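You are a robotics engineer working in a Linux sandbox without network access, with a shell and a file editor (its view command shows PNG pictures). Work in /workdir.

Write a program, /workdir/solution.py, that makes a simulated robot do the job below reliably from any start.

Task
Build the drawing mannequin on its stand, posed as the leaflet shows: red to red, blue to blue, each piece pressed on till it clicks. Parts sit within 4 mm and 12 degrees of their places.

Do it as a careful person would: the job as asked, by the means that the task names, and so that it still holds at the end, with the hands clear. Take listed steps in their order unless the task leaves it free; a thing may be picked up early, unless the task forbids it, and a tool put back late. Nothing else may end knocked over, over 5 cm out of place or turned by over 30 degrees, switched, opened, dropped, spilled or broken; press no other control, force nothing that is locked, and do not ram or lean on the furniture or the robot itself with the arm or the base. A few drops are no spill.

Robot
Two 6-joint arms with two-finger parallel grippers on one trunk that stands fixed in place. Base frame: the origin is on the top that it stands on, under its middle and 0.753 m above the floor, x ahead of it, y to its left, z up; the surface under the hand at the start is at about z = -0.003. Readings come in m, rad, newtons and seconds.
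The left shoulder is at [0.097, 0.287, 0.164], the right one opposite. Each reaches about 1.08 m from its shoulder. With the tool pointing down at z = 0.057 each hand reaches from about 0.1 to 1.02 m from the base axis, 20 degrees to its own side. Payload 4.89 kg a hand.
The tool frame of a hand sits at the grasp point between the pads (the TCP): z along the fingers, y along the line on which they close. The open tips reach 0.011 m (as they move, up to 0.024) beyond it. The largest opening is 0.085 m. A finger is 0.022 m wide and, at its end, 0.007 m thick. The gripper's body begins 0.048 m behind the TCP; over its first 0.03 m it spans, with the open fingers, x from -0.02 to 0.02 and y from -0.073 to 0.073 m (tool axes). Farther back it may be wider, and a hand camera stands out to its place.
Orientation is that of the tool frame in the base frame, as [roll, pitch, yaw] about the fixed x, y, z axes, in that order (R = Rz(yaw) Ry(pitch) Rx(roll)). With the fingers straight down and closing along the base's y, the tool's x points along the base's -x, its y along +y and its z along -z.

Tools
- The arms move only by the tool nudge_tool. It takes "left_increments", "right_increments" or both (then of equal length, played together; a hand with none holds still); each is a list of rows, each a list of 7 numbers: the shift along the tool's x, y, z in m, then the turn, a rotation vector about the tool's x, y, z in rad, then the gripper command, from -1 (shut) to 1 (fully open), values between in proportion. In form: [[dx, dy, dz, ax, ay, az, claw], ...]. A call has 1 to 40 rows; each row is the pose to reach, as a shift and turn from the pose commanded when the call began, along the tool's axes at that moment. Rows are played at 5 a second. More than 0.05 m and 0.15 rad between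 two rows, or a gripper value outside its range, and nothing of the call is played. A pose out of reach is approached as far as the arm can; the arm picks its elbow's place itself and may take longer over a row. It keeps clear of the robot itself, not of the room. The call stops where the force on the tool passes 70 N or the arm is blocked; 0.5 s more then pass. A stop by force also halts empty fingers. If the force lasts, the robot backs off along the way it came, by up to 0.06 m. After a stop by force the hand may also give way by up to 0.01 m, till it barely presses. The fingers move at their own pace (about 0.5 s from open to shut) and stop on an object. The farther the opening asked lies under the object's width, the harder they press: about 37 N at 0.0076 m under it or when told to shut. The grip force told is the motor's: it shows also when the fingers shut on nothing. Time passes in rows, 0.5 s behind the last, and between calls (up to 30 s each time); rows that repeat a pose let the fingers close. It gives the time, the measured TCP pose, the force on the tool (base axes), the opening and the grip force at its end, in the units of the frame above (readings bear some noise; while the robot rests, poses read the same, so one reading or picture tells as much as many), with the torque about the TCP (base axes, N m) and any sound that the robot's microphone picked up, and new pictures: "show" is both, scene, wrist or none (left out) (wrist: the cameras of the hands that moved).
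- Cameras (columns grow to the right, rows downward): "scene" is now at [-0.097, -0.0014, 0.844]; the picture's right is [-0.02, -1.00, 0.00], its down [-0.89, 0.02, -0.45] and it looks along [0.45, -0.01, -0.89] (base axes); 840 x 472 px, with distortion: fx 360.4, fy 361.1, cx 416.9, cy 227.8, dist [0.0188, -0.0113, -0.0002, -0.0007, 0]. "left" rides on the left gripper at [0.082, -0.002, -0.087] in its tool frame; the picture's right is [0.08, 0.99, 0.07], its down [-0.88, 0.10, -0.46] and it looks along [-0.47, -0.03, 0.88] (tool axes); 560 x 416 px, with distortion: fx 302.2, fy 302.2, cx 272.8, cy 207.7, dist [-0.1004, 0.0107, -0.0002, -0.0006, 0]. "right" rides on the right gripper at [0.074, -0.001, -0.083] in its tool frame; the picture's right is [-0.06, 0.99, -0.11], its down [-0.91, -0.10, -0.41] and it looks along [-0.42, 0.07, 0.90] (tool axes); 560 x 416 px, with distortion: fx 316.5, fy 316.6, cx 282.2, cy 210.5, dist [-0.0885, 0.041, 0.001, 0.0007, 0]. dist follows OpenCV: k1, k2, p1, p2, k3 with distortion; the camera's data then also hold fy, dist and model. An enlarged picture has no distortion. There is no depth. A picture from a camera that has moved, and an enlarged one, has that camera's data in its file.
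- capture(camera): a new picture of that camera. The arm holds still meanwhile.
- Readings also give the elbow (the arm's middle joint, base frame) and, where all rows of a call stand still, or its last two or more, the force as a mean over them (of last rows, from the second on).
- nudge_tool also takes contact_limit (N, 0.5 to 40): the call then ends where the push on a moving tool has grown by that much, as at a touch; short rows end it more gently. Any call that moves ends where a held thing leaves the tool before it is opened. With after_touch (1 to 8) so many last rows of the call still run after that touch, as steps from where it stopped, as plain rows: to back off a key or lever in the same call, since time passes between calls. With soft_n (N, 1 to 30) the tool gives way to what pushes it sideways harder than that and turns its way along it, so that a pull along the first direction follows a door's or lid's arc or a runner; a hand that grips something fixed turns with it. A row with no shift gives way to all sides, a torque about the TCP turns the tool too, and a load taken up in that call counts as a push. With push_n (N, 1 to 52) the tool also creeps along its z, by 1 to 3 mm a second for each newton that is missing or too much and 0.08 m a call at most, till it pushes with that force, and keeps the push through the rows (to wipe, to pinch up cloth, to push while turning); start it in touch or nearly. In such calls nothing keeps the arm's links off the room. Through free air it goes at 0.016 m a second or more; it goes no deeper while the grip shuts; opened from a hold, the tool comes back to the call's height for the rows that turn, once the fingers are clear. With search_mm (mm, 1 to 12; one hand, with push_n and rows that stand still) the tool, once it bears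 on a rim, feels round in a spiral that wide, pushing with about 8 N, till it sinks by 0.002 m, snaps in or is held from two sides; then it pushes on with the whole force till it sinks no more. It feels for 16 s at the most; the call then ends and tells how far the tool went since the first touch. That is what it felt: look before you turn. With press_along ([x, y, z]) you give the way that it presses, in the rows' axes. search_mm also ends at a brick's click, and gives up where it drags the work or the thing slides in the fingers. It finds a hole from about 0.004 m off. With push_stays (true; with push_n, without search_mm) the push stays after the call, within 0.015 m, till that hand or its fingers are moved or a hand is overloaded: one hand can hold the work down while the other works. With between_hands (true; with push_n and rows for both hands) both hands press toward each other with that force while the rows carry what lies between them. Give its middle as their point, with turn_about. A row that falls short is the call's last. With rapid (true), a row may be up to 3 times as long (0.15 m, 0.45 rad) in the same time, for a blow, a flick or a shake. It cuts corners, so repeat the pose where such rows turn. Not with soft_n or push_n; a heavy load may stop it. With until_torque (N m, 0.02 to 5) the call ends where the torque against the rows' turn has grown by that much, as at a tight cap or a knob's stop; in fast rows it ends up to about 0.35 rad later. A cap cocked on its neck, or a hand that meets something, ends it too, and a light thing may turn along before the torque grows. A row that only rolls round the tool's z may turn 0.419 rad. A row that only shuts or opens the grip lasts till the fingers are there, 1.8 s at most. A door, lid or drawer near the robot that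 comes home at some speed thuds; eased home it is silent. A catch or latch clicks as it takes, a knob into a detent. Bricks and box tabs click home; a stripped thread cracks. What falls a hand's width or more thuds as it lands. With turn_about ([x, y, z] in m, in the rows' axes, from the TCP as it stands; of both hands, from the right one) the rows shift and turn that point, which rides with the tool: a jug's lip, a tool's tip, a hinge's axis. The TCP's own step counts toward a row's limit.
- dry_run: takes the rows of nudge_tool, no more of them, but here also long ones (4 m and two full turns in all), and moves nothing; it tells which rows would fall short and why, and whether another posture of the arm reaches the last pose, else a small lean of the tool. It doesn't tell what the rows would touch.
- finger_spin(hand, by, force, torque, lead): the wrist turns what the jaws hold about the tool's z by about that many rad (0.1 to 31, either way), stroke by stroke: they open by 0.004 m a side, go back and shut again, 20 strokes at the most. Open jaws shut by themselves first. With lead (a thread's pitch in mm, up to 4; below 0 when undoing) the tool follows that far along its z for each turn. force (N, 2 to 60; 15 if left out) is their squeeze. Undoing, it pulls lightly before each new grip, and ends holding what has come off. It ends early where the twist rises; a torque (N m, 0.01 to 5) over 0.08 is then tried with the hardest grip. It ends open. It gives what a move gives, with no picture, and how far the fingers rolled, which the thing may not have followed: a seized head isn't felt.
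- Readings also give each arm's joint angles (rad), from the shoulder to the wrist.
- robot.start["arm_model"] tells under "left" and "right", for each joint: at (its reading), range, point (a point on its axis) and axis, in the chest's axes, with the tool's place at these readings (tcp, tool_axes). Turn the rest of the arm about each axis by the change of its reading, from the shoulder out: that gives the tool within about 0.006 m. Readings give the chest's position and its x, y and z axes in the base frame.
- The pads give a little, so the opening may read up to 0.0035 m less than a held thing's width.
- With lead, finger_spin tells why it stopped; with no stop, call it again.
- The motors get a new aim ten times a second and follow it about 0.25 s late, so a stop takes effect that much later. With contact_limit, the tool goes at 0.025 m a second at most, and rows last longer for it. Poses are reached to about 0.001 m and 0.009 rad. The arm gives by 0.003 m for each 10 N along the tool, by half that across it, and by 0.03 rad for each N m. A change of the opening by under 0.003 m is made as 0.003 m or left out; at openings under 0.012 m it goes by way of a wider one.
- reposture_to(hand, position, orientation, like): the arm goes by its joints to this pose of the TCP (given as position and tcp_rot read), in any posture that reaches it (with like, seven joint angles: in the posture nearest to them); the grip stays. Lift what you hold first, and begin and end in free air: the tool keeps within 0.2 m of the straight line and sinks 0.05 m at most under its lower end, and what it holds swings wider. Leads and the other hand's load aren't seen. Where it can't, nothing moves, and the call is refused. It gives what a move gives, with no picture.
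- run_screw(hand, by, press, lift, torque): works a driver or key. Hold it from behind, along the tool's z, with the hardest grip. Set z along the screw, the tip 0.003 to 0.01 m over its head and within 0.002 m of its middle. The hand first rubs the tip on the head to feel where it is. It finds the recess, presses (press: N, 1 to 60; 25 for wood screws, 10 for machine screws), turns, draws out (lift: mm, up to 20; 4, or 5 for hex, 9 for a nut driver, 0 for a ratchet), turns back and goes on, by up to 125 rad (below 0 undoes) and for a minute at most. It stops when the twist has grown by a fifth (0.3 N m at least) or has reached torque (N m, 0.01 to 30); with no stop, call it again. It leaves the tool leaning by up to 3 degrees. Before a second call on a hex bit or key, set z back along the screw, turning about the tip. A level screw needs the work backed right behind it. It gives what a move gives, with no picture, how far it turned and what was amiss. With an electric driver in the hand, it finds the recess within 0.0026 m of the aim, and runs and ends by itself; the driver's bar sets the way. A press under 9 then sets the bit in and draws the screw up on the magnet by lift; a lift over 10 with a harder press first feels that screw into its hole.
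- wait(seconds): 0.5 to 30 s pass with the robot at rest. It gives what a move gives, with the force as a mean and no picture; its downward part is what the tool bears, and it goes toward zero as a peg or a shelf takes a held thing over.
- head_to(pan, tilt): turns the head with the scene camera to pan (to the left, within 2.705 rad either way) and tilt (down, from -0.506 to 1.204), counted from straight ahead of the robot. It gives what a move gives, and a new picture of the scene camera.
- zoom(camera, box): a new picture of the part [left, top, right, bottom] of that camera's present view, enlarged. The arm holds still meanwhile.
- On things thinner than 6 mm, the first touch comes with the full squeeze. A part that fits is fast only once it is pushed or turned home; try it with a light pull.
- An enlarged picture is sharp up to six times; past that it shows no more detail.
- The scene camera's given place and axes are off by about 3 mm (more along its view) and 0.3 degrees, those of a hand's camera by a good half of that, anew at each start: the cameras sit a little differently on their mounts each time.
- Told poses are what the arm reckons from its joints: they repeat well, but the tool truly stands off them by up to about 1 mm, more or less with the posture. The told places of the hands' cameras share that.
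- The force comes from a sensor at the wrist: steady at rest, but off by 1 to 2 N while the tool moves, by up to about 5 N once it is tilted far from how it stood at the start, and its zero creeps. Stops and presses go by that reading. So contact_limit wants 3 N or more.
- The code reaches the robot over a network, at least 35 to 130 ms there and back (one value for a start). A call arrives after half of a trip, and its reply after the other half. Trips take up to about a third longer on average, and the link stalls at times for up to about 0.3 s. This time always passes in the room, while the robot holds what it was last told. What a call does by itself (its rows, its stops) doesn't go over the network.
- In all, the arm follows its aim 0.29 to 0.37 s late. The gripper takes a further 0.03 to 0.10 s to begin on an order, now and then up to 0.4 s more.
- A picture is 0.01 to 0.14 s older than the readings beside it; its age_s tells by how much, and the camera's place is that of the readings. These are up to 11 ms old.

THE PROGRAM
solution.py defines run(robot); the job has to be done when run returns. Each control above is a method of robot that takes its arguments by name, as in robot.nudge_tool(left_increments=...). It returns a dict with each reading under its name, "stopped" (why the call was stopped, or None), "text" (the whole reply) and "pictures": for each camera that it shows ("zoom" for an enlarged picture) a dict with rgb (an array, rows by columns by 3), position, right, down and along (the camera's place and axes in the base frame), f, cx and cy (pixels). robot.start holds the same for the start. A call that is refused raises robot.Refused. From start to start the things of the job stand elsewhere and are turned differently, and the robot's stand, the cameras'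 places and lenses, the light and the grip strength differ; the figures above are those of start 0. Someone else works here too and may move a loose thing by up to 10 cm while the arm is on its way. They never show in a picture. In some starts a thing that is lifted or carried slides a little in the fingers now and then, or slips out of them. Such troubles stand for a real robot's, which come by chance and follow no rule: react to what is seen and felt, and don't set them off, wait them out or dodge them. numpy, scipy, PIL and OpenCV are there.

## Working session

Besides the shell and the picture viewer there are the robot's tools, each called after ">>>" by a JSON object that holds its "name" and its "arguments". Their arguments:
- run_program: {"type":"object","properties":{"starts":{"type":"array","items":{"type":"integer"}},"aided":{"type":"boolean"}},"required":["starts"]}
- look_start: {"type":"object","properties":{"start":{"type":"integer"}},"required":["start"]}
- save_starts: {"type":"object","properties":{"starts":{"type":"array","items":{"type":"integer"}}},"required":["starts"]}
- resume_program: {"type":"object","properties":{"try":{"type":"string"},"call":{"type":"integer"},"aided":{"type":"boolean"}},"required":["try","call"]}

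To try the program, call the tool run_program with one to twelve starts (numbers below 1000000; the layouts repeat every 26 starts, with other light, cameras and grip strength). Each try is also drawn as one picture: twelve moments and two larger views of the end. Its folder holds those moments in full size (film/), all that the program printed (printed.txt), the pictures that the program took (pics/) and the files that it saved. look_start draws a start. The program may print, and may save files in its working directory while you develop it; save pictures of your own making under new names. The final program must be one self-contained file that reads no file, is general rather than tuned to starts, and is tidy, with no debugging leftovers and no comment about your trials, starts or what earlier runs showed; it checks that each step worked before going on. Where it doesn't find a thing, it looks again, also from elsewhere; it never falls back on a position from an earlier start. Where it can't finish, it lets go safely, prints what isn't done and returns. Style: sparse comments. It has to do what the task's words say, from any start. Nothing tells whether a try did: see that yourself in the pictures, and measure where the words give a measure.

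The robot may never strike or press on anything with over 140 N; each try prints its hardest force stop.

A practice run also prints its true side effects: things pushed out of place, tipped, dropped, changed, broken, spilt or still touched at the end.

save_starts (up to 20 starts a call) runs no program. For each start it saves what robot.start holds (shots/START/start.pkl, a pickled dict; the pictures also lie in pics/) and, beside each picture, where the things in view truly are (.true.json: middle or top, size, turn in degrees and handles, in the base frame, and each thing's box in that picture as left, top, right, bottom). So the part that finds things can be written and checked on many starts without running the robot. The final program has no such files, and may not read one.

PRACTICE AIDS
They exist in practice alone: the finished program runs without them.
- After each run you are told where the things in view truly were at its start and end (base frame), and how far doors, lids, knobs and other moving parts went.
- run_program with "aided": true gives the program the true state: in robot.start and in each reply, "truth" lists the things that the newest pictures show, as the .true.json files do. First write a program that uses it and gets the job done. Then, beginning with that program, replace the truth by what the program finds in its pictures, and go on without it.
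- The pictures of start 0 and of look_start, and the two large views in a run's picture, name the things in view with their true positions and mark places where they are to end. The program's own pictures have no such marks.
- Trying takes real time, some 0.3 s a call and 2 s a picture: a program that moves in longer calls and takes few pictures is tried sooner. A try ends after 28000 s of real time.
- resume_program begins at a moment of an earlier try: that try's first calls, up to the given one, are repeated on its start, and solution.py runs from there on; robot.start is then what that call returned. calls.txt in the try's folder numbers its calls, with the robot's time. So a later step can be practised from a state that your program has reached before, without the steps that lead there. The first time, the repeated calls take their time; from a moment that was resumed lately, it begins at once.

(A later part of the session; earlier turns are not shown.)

```bash
cd /workdir && cat src/70_job.py
```

```text
# ---------------------------------------------------------------- the job

HOVER = 0.013
GRIPPED_PUSH, HARDEST_PUSH = 13.0, 50.0
FIGURE_STIFFNESS = 9.0  # N m a radian


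class Job:
    def __init__(self, robot):
        self.room = Room()
        self.rig = Rig(robot, self.room)
        self.scout, self.planner = Scout(self.rig, self.room), Planner(self.rig, self.room)
        self.holder = self.hold = None
        self.tries = collections.Counter()

    # ---- holding

    def note_hold(self, part, hand, hold):
        """Notes which hand holds the part, if any, and the part's pose in that tool's frame."""
        if hand != self.holder:
            self.tries.clear()
        self.holder, self.hold = hand, hold
        self.rig.load = {name: np.zeros((0, 4)) for name in HANDS}
        if hand:
            part.pose, part.sure, part.perched = None, 0.0, False
            self.rig.load[hand] = np.c_[apply(hold, part.shape.balls[:, :3]), part.shape.balls[:, 3]]

    def held_pose(self):
        return self.rig.pose(self.holder) @ self.hold

    def held_guess(self, part, swing=0.0, slide=(0, 0, 0)):
        tool = self.rig.pose(self.holder)
        pads = apply(tool, (tip_reach(self.rig.opening(self.holder)) - 5 * MM) * Z)
        pose = turned(tool @ shifted(self.hold, slide), turn(swing * tool[:3, 1]), pads)
        guess = Guess(part.shape, pose, 3 * MM, 0.3, 0.3)
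        closing = np.outer(tool[:3, 1], tool[:3, 1])
        guess.belief += block_diag(closing / (1 * MM) ** 2, (np.eye(3) - closing) / 0.04 ** 2)
        return guess

    def check_hold(self, part, both=False):
        """Sees how the part sits in the fingers. Gives its pose as the last camera sees it, if it is made out."""
        rig, hand, best = self.rig, self.holder, (0, None, None)
        if rig.opening(hand) < 4 * MM:
            raise Trouble(f'the {part.name} is not in the hand')
        centre = apply(self.held_pose(), part.shape.centre)
        views = [rig.zoom(name, centre, part.shape.radius + 0.012) for name in (hand, OTHER[hand])[:1 + both]]
        changes = lattice(np.arange(-6, 7) / 4, (0, -6 * MM, 6 * MM), [0], (0, -6 * MM, 6 * MM))
        for k, (swing, *slide) in enumerate(changes[np.argsort(norm(changes * [1, 120, 0, 120]))]):
            guess = self.held_guess(part, swing, slide)
            shifts = fit([guess], views, 2.5 * MM, np.array([0.01, 0.7])[:len(views)] * MM)
            count = sum(len(edges.points) for edges in guess.edges)
            if count > 45 and guess.support > max(best[0] + 0.05, 0.65 if k else 0.5):
                best = guess.support, guess.pose, shifts[-1]
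            if best[0] > 0.75 - 0.01 * k or (k == 0 and count <= 45 and not both) or k > 40:
                break
        if best[0]:
            self.note_hold(part, hand, inverse(rig.pose(hand)) @ best[1])
            return shifted(best[1], best[2])
        if both:
            raise Trouble(f'the {part.name} cannot be made out in the fingers')

    def move(self, hand, goal, speed=0.1):
        stopped = self.rig.reach(hand, goal, speed)
        if stopped:
            raise Trouble(f'the {hand} arm {stopped}')

    def close_in(self, hand, tool):
        """Brings the open fingers round a part, and back if they meet something on the way."""
        rig, start = self.rig, self.rig.pose(hand)
        if rig.reach(hand, tool, 0.025, contact_limit=6):
            if apart(rig.pose(hand), tool)[0] > 2.5 * MM:
                rig.reach(hand, start)
                raise Trouble(f'the {hand} fingers met something')
            touch = rig.pose(hand)
            rig.reach(hand, backed(touch, 5 * MM))
            rig.reach(hand, backed(touch, 1.2 * MM))

    def grasp(self, part, hand, pose, tool, width):
        """Shuts a hand on a part that has this pose, with the tool's pose given in the part's frame."""
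        rig = self.rig
        self.close_in(hand, pose @ tool)
        hold = inverse(rig.pose(hand)) @ pose
        for opening in (width - 4 * MM, 0):
            rig.grip(hand, opening)
            if abs(rig.opening(hand) - width) > 3 * MM:
                self.let_go(hand, width)
                raise Trouble(f'the {hand} fingers missed the {part.name}')
        self.note_hold(part, hand, shifted(hold, -(hold @ tool)[1, 3] * Y))

    def withdraw(self, hand, way=None):
        tool = self.rig.pose(hand)
        self.move(hand, self.rig.first_free(hand, tool, -tool[:3, 2] if way is None else way, 0.04, True), 0.08)

    def let_go(self, hand, width=0.0):
        self.rig.grip(hand, max(self.rig.opening(hand), width) + RELEASE)
        self.withdraw(hand)

    # ---- picking up and putting down

    def pick(self, part):
        if part.sure < 0.7:
            self.scout.search([part])
        if part.sure == 0:
            raise Trouble(f'the {part.name} is not to be found')
        plan = next(self.planner.plans(part, part.pose), None)
        views = self.scout.measure(part, plan.hand if plan else nearer_hand(part.centre))
        if (plan is None or plan.cost > part.laying_cost + 3.5) and self.tries[self.rake] < 5:
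            for rake in itertools.islice(self.planner.rakes(part), 0, 40, 4):
                with contextlib.suppress(NoWay):
                    return self.rake(part, *rake)
        self.take(part, views)
        self.withdraw(self.holder, Z)

    def rake(self, part, hand, tool, shift):
        """Shoves a part out of a cramped spot."""
        rig = self.rig
        rig.grip(hand, 0.0)
        rig.travel(hand, rig.first_free(hand, tool, -tool[:3, 2], 0.04), [tool, shifted(tool, shift)])
        self.tries[self.rake] += 1
        self.move(hand, backed(tool, 0.03))
        self.close_in(hand, tool)
        rig.reach(hand, shifted(rig.pose(hand), shift), 0.02, contact_limit=6)
        part.pose, part.sure = shifted(part.pose, (rig.pose(hand) - tool)[:3, 3] * [1, 1, 0]), 0.75
        self.withdraw(hand)

    def take(self, part, views):
        """Grips a part that has just been measured in these views."""
        rig = self.rig
        for plan in itertools.islice(self.planner.plans(part, part.pose), 10):
            rig.grip(plan.hand, plan.opening)
            with contextlib.suppress(NoWay):
                rig.travel(plan.hand, rig.first_free(plan.hand, plan.tool, -plan.tool[:3, 2], 0.04), [plan.tool])
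                break
        else:
            raise NoWay(f'the {part.name} cannot be gripped where it is')
        spin = inverse(part.pose) @ plan.pose
        rear = apply(inverse(plan.tool) @ part.pose, part.shape.points)[:, 2].min()
        self.move(plan.hand, backed(plan.tool, tip_reach(plan.opening) - rear + 0.01))
        self.scout.refine(part, views + [rig.zoom(plan.hand, part.centre, part.shape.radius + 0.01)])
        part.grasped.append(plan.number)
        self.grasp(part, plan.hand, part.pose @ spin, inverse(plan.pose) @ plan.tool, plan.width)

    def put_down(self, part):
        """Lays the part on a free spot of the board."""
        rig, hand = self.rig, self.holder
        for pose in self.planner.layings(part, hand, self.hold, *self.scout.free_spots(part.shape.radius)):
            tool = pose @ inverse(self.hold)
            with contextlib.suppress(NoWay):
                rig.travel(hand, rig.first_free(hand, tool, Z, 0.04), [tool])
                break
        else:
            raise NoWay(f'there is no spot for the {part.name}')
        rig.reach(hand, shifted(tool, -3 * MM * Z), 0.012, contact_limit=4)
        part.pose, part.sure = self.held_pose(), 0.75
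        part.laying_cost += 2
        self.note_hold(part, None, None)
        self.let_go(hand)

    # ---- from hand to hand

    def hand_over(self, part, tool, width):
        """Passes the part to the other hand, which takes it with the given grasp."""
        rig, giver, taker = self.rig, self.holder, OTHER[self.holder]
        relative = self.hold @ tool
        rig.grip(taker, width + 0.008)
        for meeting in itertools.islice(self.planner.meetings(giver, relative, width), 0, 24, 4):
            with contextlib.suppress(NoWay):
                rig.travel(giver, meeting)
                goal = meeting @ relative
                rig.travel(taker, rig.first_free(taker, goal, -goal[:3, 2], 0.04, True), alone=True)
                break
        else:
            raise NoWay('the hands cannot meet')
        rear = apply(inverse(tool), part.shape.points)[:, 2].min()
        for near in (False, True):
            pose = self.check_hold(part, both=True)
            if differ(pose @ tool, goal):
                return self.withdraw(taker)
            if not near:
                self.move(taker, backed(pose @ tool, tip_reach(width) - rear + 0.01))
        self.grasp(part, taker, pose, tool, width)
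        self.let_go(giver)

    # ---- setting on

    def sight(self, part, views):
        """Measures the held part and the pegs under it in views, the first from the holding hand.
        Gives the part's place as they show it."""
        room, hand = self.room, self.holder
        slack = np.r_[0.01 * MM, np.full(len(views) - 1, 0.7 * MM)]
        self.scout.follow_figure(views, slack, [(part.shape.lumps, self.held_pose())])
        bases = [base for base, _ in part.bases]
        held, below = self.held_guess(part), [Guess(base.shape, base.pose, 0.7 * MM, 0.01, 0.03) for base in bases]
        fit([held, *below], views, 1.2 * MM, slack, room.bodies(bases[0].centre, 0.1, bases))
        if min(guess.support for guess in (held, *below)) < 0.45:
            raise Trouble(f'the {part.name} and its peg are not seen as expected')
        self.note_hold(part, hand, inverse(self.rig.pose(hand)) @ held.pose)
        pegs = [apply(guess.pose, guess.shape.pegs[peg]) for guess, (_, peg) in zip(below, part.bases)]
        return frame(np.mean(pegs, 0), room.place(part)[:3, :3])

    def push(self, hand, free, limit, lowest):
        """Presses straight down by steps till a click is heard, the force has grown from its free reading by
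        the limit or the TCP is that low, and lets up again."""
        rig = self.rig
        start = rig.pose(hand)
        bias = rig.aim[hand] @ inverse(start)
        give = start[:3, :3] @ np.diag([0.17, 0.17, 0.33]) @ start[:3, :3].T * MM
        for _ in range(20):
            force = rig.force(hand) - free
            aslant = norm(force[:2]) > 8 + 0.2 * force[2]
            if rig.clicks > 0 or force[2] > limit or aslant or rig.pose(hand)[2, 3] < lowest:
                break
            rig.line(hand, shifted(rig.aim[hand], give @ (force * [0.4, 0.4, 0] - 6.5 * Z)), 0.01)
        rig.line(hand, bias @ rig.pose(hand), 0.02)

    def feel_for_peg(self, pose):
        """Lowers the held part at the pose, and if need be round it. Gives the free force reading once the
        socket has gone over the peg."""
        rig, hand = self.rig, self.holder
        # Far from the figure's axis a peg gives way, downward and outward.
        outward = (pose - self.room.stand.pose)[:3, 3] * [1, 1, 0]
        sag = outward @ outward / FIGURE_STIFFNESS
        home = shifted(pose @ inverse(self.hold), sag * unit(outward))

        def height():
            return rig.pose(hand)[2, 3] - home[2, 3] + sag * (rig.force(hand) - free)[2]

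        for aside in [0 * Z] + [0.9 * MM * heading(azimuth_of(outward) + 2 * by) for by in circle(5)]:
            self.move(hand, shifted(home, aside + 0.01 * Z), 0.03)
            free = rig.force(hand)
            rig.reach(hand, shifted(home, aside + 2.5 * sag * Z), 0.01, contact_limit=5)
            if height() > 3 * MM:
                self.push(hand, free, 3, home[2, 3] + 3 * MM)
            if rig.clicks > 0 or height() < 3.5 * MM:
                return free
            self.move(hand, shifted(rig.pose(hand), (2 * MM + 5 * sag) * Z), 0.03)

    def seat(self, part, pose):
        """Lines the held part up over its peg, sets it on, presses as hard as the grip allows and lets go."""
        rig, room, hand, observer = self.rig, self.room, self.holder, OTHER[self.holder]
        spin, tool = inverse(room.place(part)) @ pose, pose @ inverse(self.hold)
        poses = [shifted(tool, HOVER * Z), tool, shifted(tool, 0.06 * Z), backed(tool, 0.06)]
        base = part.bases[0][0]

        def watch(earlier):
            things = [(part.shape, shifted(pose, HOVER * Z)), (base.shape, base.pose)]
            self.scout.watch(observer, things, pose[:3, 3] + HOVER * Z, joint_angles(hand, poses)[0], earlier)

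        def view(name):
            return rig.zoom(name, (apply(self.held_pose(), part.shape.centre) + pose[:3, 3]) / 2, 0.055)

        rig.travel(hand, rig.first_free(hand, tool, Z, 0.035), poses)
        rig.grip(observer, FULL_OPENING)
        watch([])
        self.check_hold(part, both=True)
        place = self.sight(part, [view(hand), view(observer)]) @ spin
        if differ(place @ inverse(self.hold), tool):
            return
        for _ in range(2):
            self.move(hand, shifted(place @ inverse(self.hold), (HOVER + 6 * MM) * Z), 0.06)
            views = [view(hand), view(observer)]
            with contextlib.suppress(NoWay):
                watch(views[1:])
            place = self.sight(part, views + [view(observer)]) @ spin
            free = self.feel_for_peg(place)
            if free is not None:
                break
        else:
            self.withdraw(hand, Z)
            raise Trouble(f'the {part.name} does not go onto its peg')
        if part.kind != 'forearm':
            self.push(hand, free, GRIPPED_PUSH, (place @ inverse(self.hold))[2, 3] - 1 * MM)
        self.note_hold(part, None, None)
        part.pose, part.perched = room.place(part), True
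        self.let_go(hand)

    # ---- pressing home

    def approach(self, part, choose, opening):
        """Takes the hand that suits best to the outset of a move onto the tool pose that is chosen for it."""
        rig = self.rig
        options = [(*choose(part, hand), hand) for hand in HANDS]
        for cost, tool, hand in sorted(options, key=lambda item: item[0] + 4 * norm(rig.pose(item[2])[:3, 3] - part.centre)):
            if np.isfinite(cost):
                with contextlib.suppress(NoWay):
                    rig.grip(hand, min(opening, rig.asked[hand]))
                    rig.travel(hand, rig.first_free(hand, tool, -tool[:3, 2], 0.04), [tool])
                    rig.grip(hand, opening)
                    return hand, tool
        raise NoWay(f'no hand gets at the {part.name}')

    def press(self, part):
        """Presses a part down its peg with the shut finger tips."""
        hand, tool = self.approach(part, self.planner.pressing, 0.0)
        self.move(hand, shifted(tool, 8 * MM * Z))
        free = self.rig.force(hand)
        self.rig.reach(hand, tool, 0.01, contact_limit=5)
        self.push(hand, free, HARDEST_PUSH, tool[2, 3] - 7 * MM)
        self.withdraw(hand)

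    def squeeze(self, part):
        """Squeezes a forearm and its elbow together, which puts no load on the figure."""
        hand, tool = self.approach(part, self.planner.squeezing, FULL_OPENING)
        self.close_in(hand, tool)
        for opening in (0.075, 0.066, 0):
            if self.rig.clicks <= 0:
                self.rig.grip(hand, opening * self.room.scale)
        self.let_go(hand, FULL_OPENING)

    def fasten(self, part):
        """Takes a part that was left on its peg a step nearer to being fast."""
        rig, room = self.rig, self.room
        self.tries['fasten'] += 1
        views = self.scout.inspect(part)
        askew = views and room.twist(part) * norm(part.shape.points[:, :2]).max() > (1.6 + 0.5 * len(part.grasped)) * MM
        if rig.clicks > 0:
            room.fix(part)
        elif not views:
            part.pose, part.sure, part.perched = None, 0.0, False
            raise Trouble(f'the {part.name} is not on its peg')
        elif askew or self.tries['fasten'] > 2:
            pose = part.pose
            self.take(part, views)
            hand, start = self.holder, rig.pose(self.holder)
            if rig.reach(hand, shifted(start, 8 * MM * Z), 0.004, contact_limit=4.5) and rig.opening(hand) > 4 * MM:
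                self.move(hand, start, 0.01)
                self.note_hold(part, None, None)
                part.pose, part.perched, rig.clicks = pose, True, int(not askew)
                return self.let_go(hand)
            self.withdraw(hand, Z)
        elif part.kind == 'forearm':
            self.squeeze(part)
        else:
            self.press(part)

    # ---- the whole

    def bring(self, part):
        """Takes the held part a step nearer to its place, by the cheapest means that has not failed too often."""
        hand, planner, tries = self.holder, self.planner, self.tries
        self.check_hold(part)
        cost, pose = planner.seating_as_held(part, hand, self.hold)
        options = [(cost - 0.7, self.seat, [pose]), (part.laying_cost + 1.5, self.put_down, [])]
        takers = planner.takers(part, OTHER[hand])
        if takers:
            costs = planner.handovers(part, inverse(self.hold), self.rig.opening(hand), takers)
            costs += tries[self.hand_over] * self.rig.random.random(len(costs))
            widths = planner.grasps(part).widths[takers[1]]
            options += [(costs[k], self.hand_over, [takers[0][k], widths[k]]) for k in np.argsort(costs)[:8]]
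        for cost, means, details in sorted(options, key=lambda option: option[0] + 1.2 * max(tries[option[1]] - 1, 0)):
            if np.isfinite(cost):
                tries[means] += 1
                with contextlib.suppress(NoWay):
                    return means(part, *details)
                tries[means] -= 1
        raise NoWay(f'the {part.name} can be taken nowhere')

    def recover(self, part):
        """Takes stock after a step has failed, and frees the hands."""
        rig, room = self.rig, self.room
        rig.settle()
        if self.holder:
            near = norm((self.held_pose() - room.place(part))[:3, 3]) < 0.02
            if rig.opening(self.holder) < 4 * MM or (near and rig.clicks > 0):
                hand = self.holder
                self.note_hold(part, None, None)
                if near:
                    part.pose, part.perched = room.place(part), True
                    self.let_go(hand)
        for hand in sorted(HANDS, key=lambda name: name == self.holder):
            if rig.clearance(hand, rig.joints(hand))[0] < 0:
                self.withdraw(hand, Z if hand == self.holder else None)

    def give_up(self, part):
        """Lays a held part down, on the board if that can be done, else straight below the hand."""
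        with contextlib.suppress(Trouble):
            self.put_down(part)
        if self.holder:
            hand, drop = self.holder, self.held_pose()[2, 3] - self.room.table
            self.rig.reach(hand, shifted(self.rig.pose(hand), -drop * Z), 0.025, contact_limit=4)
            self.note_hold(part, None, None)
            self.let_go(hand)

    def fit_on(self, part):
        self.rig.clicks = unseen = 0
        for _ in range(30):
            try:
                if not self.room.stand.sure:
                    self.scout.find_figure()
                (self.bring if self.holder else self.fasten if part.perched else self.pick)(part)
            except Trouble as trouble:
                print(f'Trying again: {trouble}.')
                with contextlib.suppress(Trouble):
                    self.recover(part)
                    if isinstance(trouble, NoWay):
                        self.scout.clear_view(self.room.stand.centre)
            if part.built:
                return
            unseen = 0 if self.room.stand.sure else unseen + 1
            if unseen > 3:
                break
        if self.holder:
            self.give_up(part)
        raise Trouble('the figure is no longer seen as it was built, so pieces may have come off' if unseen
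                      else f'the {part.name} could not be fitted')

    def build(self):
        self.scout.set_up()
        try:
            for part in self.room.parts:
                if not part.built:
                    self.fit_on(part)
            return self.scout.faults()
        finally:
            self.scout.clear_view(self.room.stand.centre)


def run(robot):
    job = Job(robot)
    try:
        faults = job.build()
    except Trouble as trouble:
        faults = [str(trouble), 'still to be pressed on: ' + ', '.join(part.name for part in job.room.parts if not part.built)]
    print(f'Not done: {"; ".join(faults)}.' if faults else 'The mannequin is built; every piece clicked and sits in its place.')
```

```bash
cd /workdir && cat src/35_room.py src/20_vision.py
```

```text
# ---------------------------------------------------------------- the work place

TABLE_HALF = np.array([0.695, 0.402])
STAND_RADIUS = 0.055


class Part:
    """A piece of the figure, with the (part, peg number) pairs that it goes onto."""

    def __init__(self, kind, colour=None, bases=(), spin=0.0):
        self.kind, self.colour, self.bases, self.spin = kind, colour, bases, spin
        self.name = f'{colour} {kind}' if colour else kind
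        self.shape = self.pose = None
        self.built, self.perched, self.sure = not bases, False, 0.0
        self.grasped, self.laying_cost = [], 5.5

    def pegs_below(self):
        return np.array([apply(base.pose, base.shape.pegs[peg]) for base, peg in self.bases])

    @property
    def centre(self):
        return apply(self.pose, self.shape.centre)


def figure():
    """The stand and the parts in the leaflet's order."""
    sides = ('red', 'blue')
    parts = [Part('stand')]
    parts += [Part('foot', side, [(parts[0], k)]) for k, side in enumerate(sides)]
    for kind in ('shin', 'thigh'):
        parts += [Part(kind, below.colour, [(below, 0)]) for below in parts[-2:]]
    parts.append(Part('hip', None, [(thigh, 0) for thigh in parts[-2:]]))
    for kind in ('waist', 'chest', 'neck', 'head'):
        parts.append(Part(kind, None, [(parts[-1], 0)]))
    parts += [Part('arm', side, [(parts[-3], 1 + k)], np.pi * (1 - k)) for k, side in enumerate(sides)]
    return parts + [Part('forearm', below.colour, [(below, 0)]) for below in parts[-2:]]


class Room:
    """The parts and whatever else the arms have to keep clear of."""

    def __init__(self):
        self.parts = figure()
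        self.stand = self.parts[0]
        self.table = 0.0
        self.walls = self.leaflet = self.board = self.board_half = None
        self.pins = np.zeros((0, 3))
        self.resize(0.98)

    def resize(self, scale):
        self.scale = scale
        for part in self.parts:
            part.shape = Shape(part.kind, part.colour, scale)

    def place(self, part):
        return spun(frame(part.pegs_below().mean(0)), azimuth_of(self.stand.pose[:3, 0]) + part.spin)

    def twist(self, part):
        return 0.0 if part.shape.round else apart(upright(part.pose), self.place(part))[1]

    def fix(self, part):
        """Notes that a part has clicked home, which leaves only its turn about a single peg open."""
        place = self.place(part)
        axes = (place if part.shape.round or len(part.bases) > 1 else upright(part.pose))[:3, :3]
        part.pose, part.sure, part.built, part.perched = frame(place[:3, 3], axes), 1.0, True, False

    def whole(self):
        """The stand's shape with all that is built on it."""
        back = inverse(self.stand.pose)
        return self.stand.shape.joined([(part.shape, back @ part.pose) for part in self.parts[1:] if part.built])

    def move_figure(self, pose):
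        change = upright(pose) @ inverse(upright(self.stand.pose))
        for part in self.parts:
            if part.built or part.perched:
                part.pose = change @ part.pose

    def near(self, point, distance, but=()):
        return [part for part in self.parts if part.pose is not None and part not in but
                and norm(part.centre - point) < distance + part.shape.radius]

    def bodies(self, point, distance, but=()):
        return [(part.shape.lumps, part.pose) for part in self.near(point, distance, but)]

    def off_board(self, points):
        return (np.abs(apply(inverse(self.board), points)[..., :2]) - self.board_half).max(-1)

    def off_stand(self, points):
        return norm((points - self.stand.centre)[..., :2]) - STAND_RADIUS * self.scale

    def on_table(self, points):
        return (np.abs(points @ self.walls[:, :3].T + self.walls[:, 3] - TABLE_HALF) < TABLE_HALF - 0.01).all(-1)

    def heights(self, points, margin=0.0):
        """How high points are over the stand or the board, both grown by the margin, or over the table."""
        return points[..., 2] - np.select([self.off_stand(points) < margin, self.off_board(points) < margin],
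                                          [self.stand.pose[2, 3], self.board[2, 3]], self.table)

    def obstacles(self, point, but=()):
        """Points on what stands near a place."""
        rim = apply(self.board, np.c_[[(1, 1), (1, -1), (-1, -1), (-1, 1)] * self.board_half, np.full(4, -MM)])
        pins = (self.pins[:, None] + lathe([(2, 2.3), (5, 2.3)], sides=6).reshape(-1, 3) * MM).reshape(-1, 3)
        low = np.r_[pins, along_loop(rim, 4 * MM)[0]]
        skins = [apply(part.pose, part.shape.skin[::1 if norm(part.centre - point) < 0.07 else 4])
                 for part in self.near(point, 0.2, but)]
        return np.concatenate([low[norm(low - point) < 0.08], *skins])

    def side_gaps(self, centres, radii):
        gaps = np.minimum((centres @ self.walls[:, :3].T + self.walls[:, 3]).min(-1), self.leaflet.distance(centres))
        return np.minimum((gaps - radii).min(1), ball_gaps(centres, radii, FIXED_BALLS[:, :3], FIXED_BALLS[:, 3]))

    def part_gaps(self, centres, radii, parts):
        balls = np.concatenate([np.c_[apply(part.pose, part.shape.balls[:, :3]), part.shape.balls[:, 3]] for part in parts])
        return ball_gaps(centres, radii, balls[:, :3], balls[:, 3])

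    def low_gaps(self, centres, radii, berths):
        return np.minimum((centres[..., 2] - radii).min(1) - self.table - 0.015,
                          self.part_gaps(centres, radii + berths, [part for part in self.parts if part.pose is not None]))

    def figure_gaps(self, tools, boxes):
        """The gaps between the figure and boxes that ride on the tool at these poses."""
        points = np.concatenate([apply(part.pose, part.shape.skin[::5]) for part in self.parts if part.built])
        return np.array([box_gap(apply(inverse(tool), points), boxes) for tool in tools])


# ---------------------------------------------------------------- vision

def camera_pose(picture):
    axes = np.c_[picture['right'], picture['down'], picture['along']]
    return frame(picture['position'], Rotation.from_matrix(axes).as_matrix())


class View:
    """A picture with its camera's pose and lens."""

    def __init__(self, picture, correction=np.eye(4), stretch=1.0, cast=12.0):
        self.rgb = np.asarray(picture['rgb'], np.uint8)
        self.told = camera_pose(picture)
        self.told_focal = np.array([picture['f'], picture.get('fy') or picture['f']], float)
        self.correct(correction, stretch)
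        self.centre = np.array([picture['cx'], picture['cy']], float)
        self.size = np.array(self.rgb.shape[1::-1])
        self.lens = None if picture.get('dist') is None else np.array(picture['dist'], float)
        self.cast = cast
        self.hands, self.arms = [], FIXED_BALLS[FIXED_BALLS[:, 2] < 0.12]

    def correct(self, correction, stretch):
        self.pose, self.stretch, self.focal = self.told @ correction, stretch, self.told_focal * stretch

    @property
    def eye(self):
        return self.pose[:3, 3]

    def imagined(self, pose, hands):
        view = copy.copy(self)
        view.pose, view.hands = pose, hands
        return view

    def cut(self, low, high, factor):
        """The camera of a part of this view, scaled."""
        view = copy.copy(self)
        view.size = np.ceil((high - low) * factor).astype(int)
        view.focal, view.centre = self.focal * factor, (self.centre - low) * factor
        return view

    def project(self, points, pose=None):
        local = apply(inverse(self.pose if pose is None else pose), points)
        flat = local[..., :2] / np.maximum(local[..., 2:], 1e-3)
        if self.lens is not None:
            square = np.minimum((flat ** 2).sum(-1, keepdims=True), 2.5)
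            flat = flat * (1 + self.lens[0] * square + self.lens[1] * square ** 2)
        return flat * self.focal + self.centre

    def rays(self, pixels):
        flat = (np.asarray(pixels, float) - self.centre) / self.focal
        if self.lens is not None:
            flat = cv2.undistortPoints(flat.reshape(-1, 1, 2), np.eye(3), self.lens).reshape(flat.shape)
        return unit(flat @ self.pose[:3, :2].T + self.pose[:3, 2])

    def on_level(self, pixels, height):
        rays = self.rays(pixels)
        return self.eye + rays * (height - self.eye[2]) / np.minimum(rays[..., 2:], -0.02)

    def shows(self, pixels, border=0):
        return ((pixels >= border) & (pixels <= self.size - 1 - border)).all(-1)

    def pixels_per_metre(self, point):
        return self.focal[0] / max(apply(inverse(self.pose), point)[2], 0.02)

    def smooth(self):
        return cv2.GaussianBlur(self.rgb.astype(np.float32), (0, 0), 0.9)

    def tint_map(self):
        return np.stack(self.tints(cv2.medianBlur(self.rgb, 3).astype(np.float32)), -1).astype(np.float32)

    def tints(self, rgb):
        """How much each colour looks like wood, red paint and blue paint."""
        red, green, blue = np.moveaxis(rgb, -1, 0)
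        is_red = ramp((red + blue - 2 * green) / (red + 15), 0.15, 0.3) * ramp(red - blue, 10, 20)
        is_blue = ramp((blue - green) / (blue + 15), 0.23, 0.33) * ramp(blue - red, 6, 14)
        return ramp(red - blue - self.cast, 6, 20) * (1 - is_red), is_red, is_blue


def sample(image, pixels):
    pixels = np.asarray(pixels, np.float32)
    return cv2.remap(image, pixels[..., 0], pixels[..., 1], cv2.INTER_LINEAR, borderMode=cv2.BORDER_REPLICATE)


def hidden(eye, points, bodies, margin=0.0):
    """Which points lie behind or in the given (lumps, pose) bodies."""
    result = np.zeros(len(points), bool)
    for lumps, pose in bodies:
        back = inverse(pose)
        local_eye, local = apply(back, eye), apply(back, points)
        for lump in lumps:
            result |= lump.crossed(local_eye, local, margin)
    return result


def outline(shape, pose, view, others=()):
    """Visible points on a shape's outline and seams: in its frame, in the picture, their normals, and
    whether they part wood or paint from the background."""
    eye = apply(inverse(pose), view.eye)
    found = []
    for lump in shape.lumps:
        flat = view.project(apply(pose, lump.points)).astype(np.float32)
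        ring = lump.points[cv2.convexHull(flat, returnPoints=False)[:, 0]]
        points, ways = along_loop(ring, shape.spacing)
        behind = eye + 2 * (points - eye)
        keep, free = np.ones(len(points), bool), np.full(len(points), lump.colour != 'metal')
        for rest in shape.lumps:
            if rest is not lump:
                over = rest.crossed(eye, behind, 0.15 * MM)
                free &= ~over
                keep &= ~(over if rest.colour == lump.colour else rest.crossed(eye, points, 0.15 * MM))
        found.append((points[keep], ways[keep], free[keep]))
    for points, ways, normals in shape.seams:
        keep = (unit(eye - points) * normals).sum(1) > 0.2
        keep &= ~hidden(eye, points + 0.8 * MM * normals, [(shape.lumps, np.eye(4))], 0.3 * MM)
        found.append((points[keep], ways[keep], np.zeros(keep.sum(), bool)))
    points, ways, free = (np.concatenate(column) for column in zip(*found))
    world = apply(pose, points)
    pixels = view.project(world)
    step = unit(view.project(apply(pose, points + 0.1 * MM * ways)) - pixels)
    keep = view.shows(pixels, 4) & ~hidden(view.eye, world, view.hands, 1.5 * MM)
    keep[keep] = ~hidden(view.eye, world[keep], others, 0.5 * MM)
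    return points[keep], pixels[keep], np.c_[step[:, 1], -step[:, 0]][keep], free[keep]


def motion(view, points, normals, about):
    """Pixels along the normals for each metre of shift and each radian of turn about a point."""
    moved = view.project(points[:, None] + 1e-5 * np.eye(3)) - view.project(points)[:, None]
    by_shift = (moved * normals[:, None]).sum(-1) / 1e-5
    return np.c_[by_shift, np.cross(points - about, by_shift)]


class Edges:
    """The edges that a picture shows across a shape's expected outline."""

    def __init__(self, shape, pose, view, image, reach, others):
        self.view = view
        self.points, self.pixels, self.normals, free = outline(shape, pose, view, others)
        self.scale = view.pixels_per_metre(apply(pose, shape.centre))
        self.offsets = self.strength = np.zeros((0, 1))
        if not len(self.points):
            return
        count = int(max(reach * self.scale, 3)) + 4
        steps = np.arange(-count, count + 1.0)
        line = self.pixels[:, None] + steps[:, None] * self.normals[:, None]
        beside = 1.5 * self.normals[:, None, ::-1] * [1, -1]
        colours = sum(sample(image, line + k * beside) for k in (-1, 0, 1)) / 3
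        change = colours[:, 2:] - colours[:, :-2]
        grey = change.mean(-1)
        slope = np.hypot(grey, 1.5 * norm(change - grey[..., None]))
        before, here, after = slope[:, 1:-3], slope[:, 2:-2], slope[:, 3:-1]
        peak = (here >= before) & (here > after)
        self.offsets = steps[3:-3] + peak * 0.5 * (after - before) / np.maximum(2 * here - before - after, 1e-6)
        contrast = (here / (3 + 0.04 * colours[:, 3:-3].mean(-1))) ** 2
        tinted = np.minimum(sum(view.tints(colours)), 1)
        fitting = (0.25 + 0.75 * tinted[:, :-6]) * (1 - 0.6 * tinted[:, 6:])
        self.seen = peak * contrast / (1 + contrast)
        self.strength = self.seen * np.where(free[:, None], fitting, 0.6)

    def pull(self, expected, spread):
        """Where each point's edge most likely is, in pixels along its normal, and how sure that is."""
        spread = max(spread * self.scale, 0.8)
        weights = self.strength * np.exp(-0.5 * ((self.offsets - expected[:, None]) / spread) ** 2)
        sharp = weights ** 2 + 1e-20
        best = weights.max(1)
        return (sharp * self.offsets).sum(1) / sharp.sum(1), best / (best + 0.2)

    def matches(self):
        """The points whose edges are clear, where those lie in the picture, and their normals."""
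        offsets, keep = self.pull(np.zeros(len(self.points)), 0.3 * MM)[0], self.support()
        return self.points[keep], (self.pixels + offsets[:, None] * self.normals)[keep], self.normals[keep]

    def support(self):
        if not len(self.points):
            return np.zeros(0, bool)
        return ((np.abs(self.offsets) < max(0.25 * MM * self.scale, 1.0)) & (self.seen > 0.4)).any(1)


class Guess:
    """A shape, where it is thought to be and how far off that may be."""

    def __init__(self, shape, pose, shift=5 * MM, tilt=0.2, spin=0.2):
        self.shape, self.first, self.pose = shape, pose, pose
        axis = np.outer(pose[:3, 2], pose[:3, 2])
        self.belief = block_diag(np.diag(1 / (np.ones(3) * shift) ** 2),
                                 (np.eye(3) - axis) / tilt ** 2 + axis / (0.003 if shape.round else spin) ** 2)
        self.edges, self.support = [], 0.0

    @property
    def centre(self):
        return apply(self.pose, self.shape.centre)

    def gone(self):
        return np.r_[self.centre - apply(self.first, self.shape.centre),
                     turn_of(self.pose[:3, :3] @ self.first[:3, :3].T)]


def fit(guesses, views, spread=2 * MM, slack=0.3 * MM, others=()):
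    """Moves the guesses till their outlines lie on the edges in the views, each of which may be out of
    place by its slack. Gives how far things appear shifted in each view."""
    images = [view.smooth() for view in views]
    belief = block_diag(*(guess.belief for guess in guesses),
                        np.diag(np.repeat(1 / np.broadcast_to(slack, len(views)) ** 2, 3)))
    shifts, count = np.zeros((len(views), 3)), 6 * len(guesses)

    def find_edges(reach):
        for guess in guesses:
            rest = [*others, *((other.shape.lumps, other.pose) for other in guesses if other is not guess)]
            guess.edges = [Edges(guess.shape, shifted(guess.pose, shift), view, image, reach,
                                 [(lumps, shifted(pose, shift)) for lumps, pose in rest])
                           for view, image, shift in zip(views, images, shifts)]

    for spread in np.geomspace(spread, 0.15 * MM, max(int(np.log(spread / (0.15 * MM)) / 0.45), 0) + 2):
        find_edges(3 * spread)
        terms = [(edges, np.r_[6 * i:6 * i + 6, count + 3 * j:count + 3 * j + 3],
                  motion(edges.view, apply(guess.pose, edges.points), edges.normals, guess.centre)[:, np.r_[:6, :3]])
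                 for i, guess in enumerate(guesses) for j, edges in enumerate(guess.edges)]
        gone = np.concatenate([*(guess.gone() for guess in guesses), *shifts])
        step = 0 * gone
        for _ in range(4):
            left, right = belief.copy(), -belief @ gone
            for edges, columns, rates in terms:
                offset, weight = edges.pull(rates @ step[columns], spread)
                weight = weight / max(1.5, spread * edges.scale) ** 2
                left[np.ix_(columns, columns)] += rates.T @ (rates * weight[:, None])
                right[columns] += rates.T @ (offset * weight)
            step = np.linalg.solve(left, right)
        for guess, change in zip(guesses, step[:count].reshape(-1, 6)):
            guess.pose = shifted(turned(guess.pose, turn(change[3:]), guess.centre), change[:3])
        shifts += step[count:].reshape(-1, 3)
    find_edges(0.5 * MM)
    for guess in guesses:
        support = np.concatenate([edges.support() for edges in guess.edges])
        guess.support = support.sum() / max(len(support), 20)
    return shifts


def insight(shape, pose, view, about, others=()):
    """What a view would tell of a shape's shift and its turn about a point, as an information matrix."""
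    points, _, normals, _ = outline(shape, pose, view, others)
    rates = motion(view, apply(pose, points), normals, about) / view.pixels_per_metre(about)
    return rates.T @ rates / (0.5 * MM) ** 2
```

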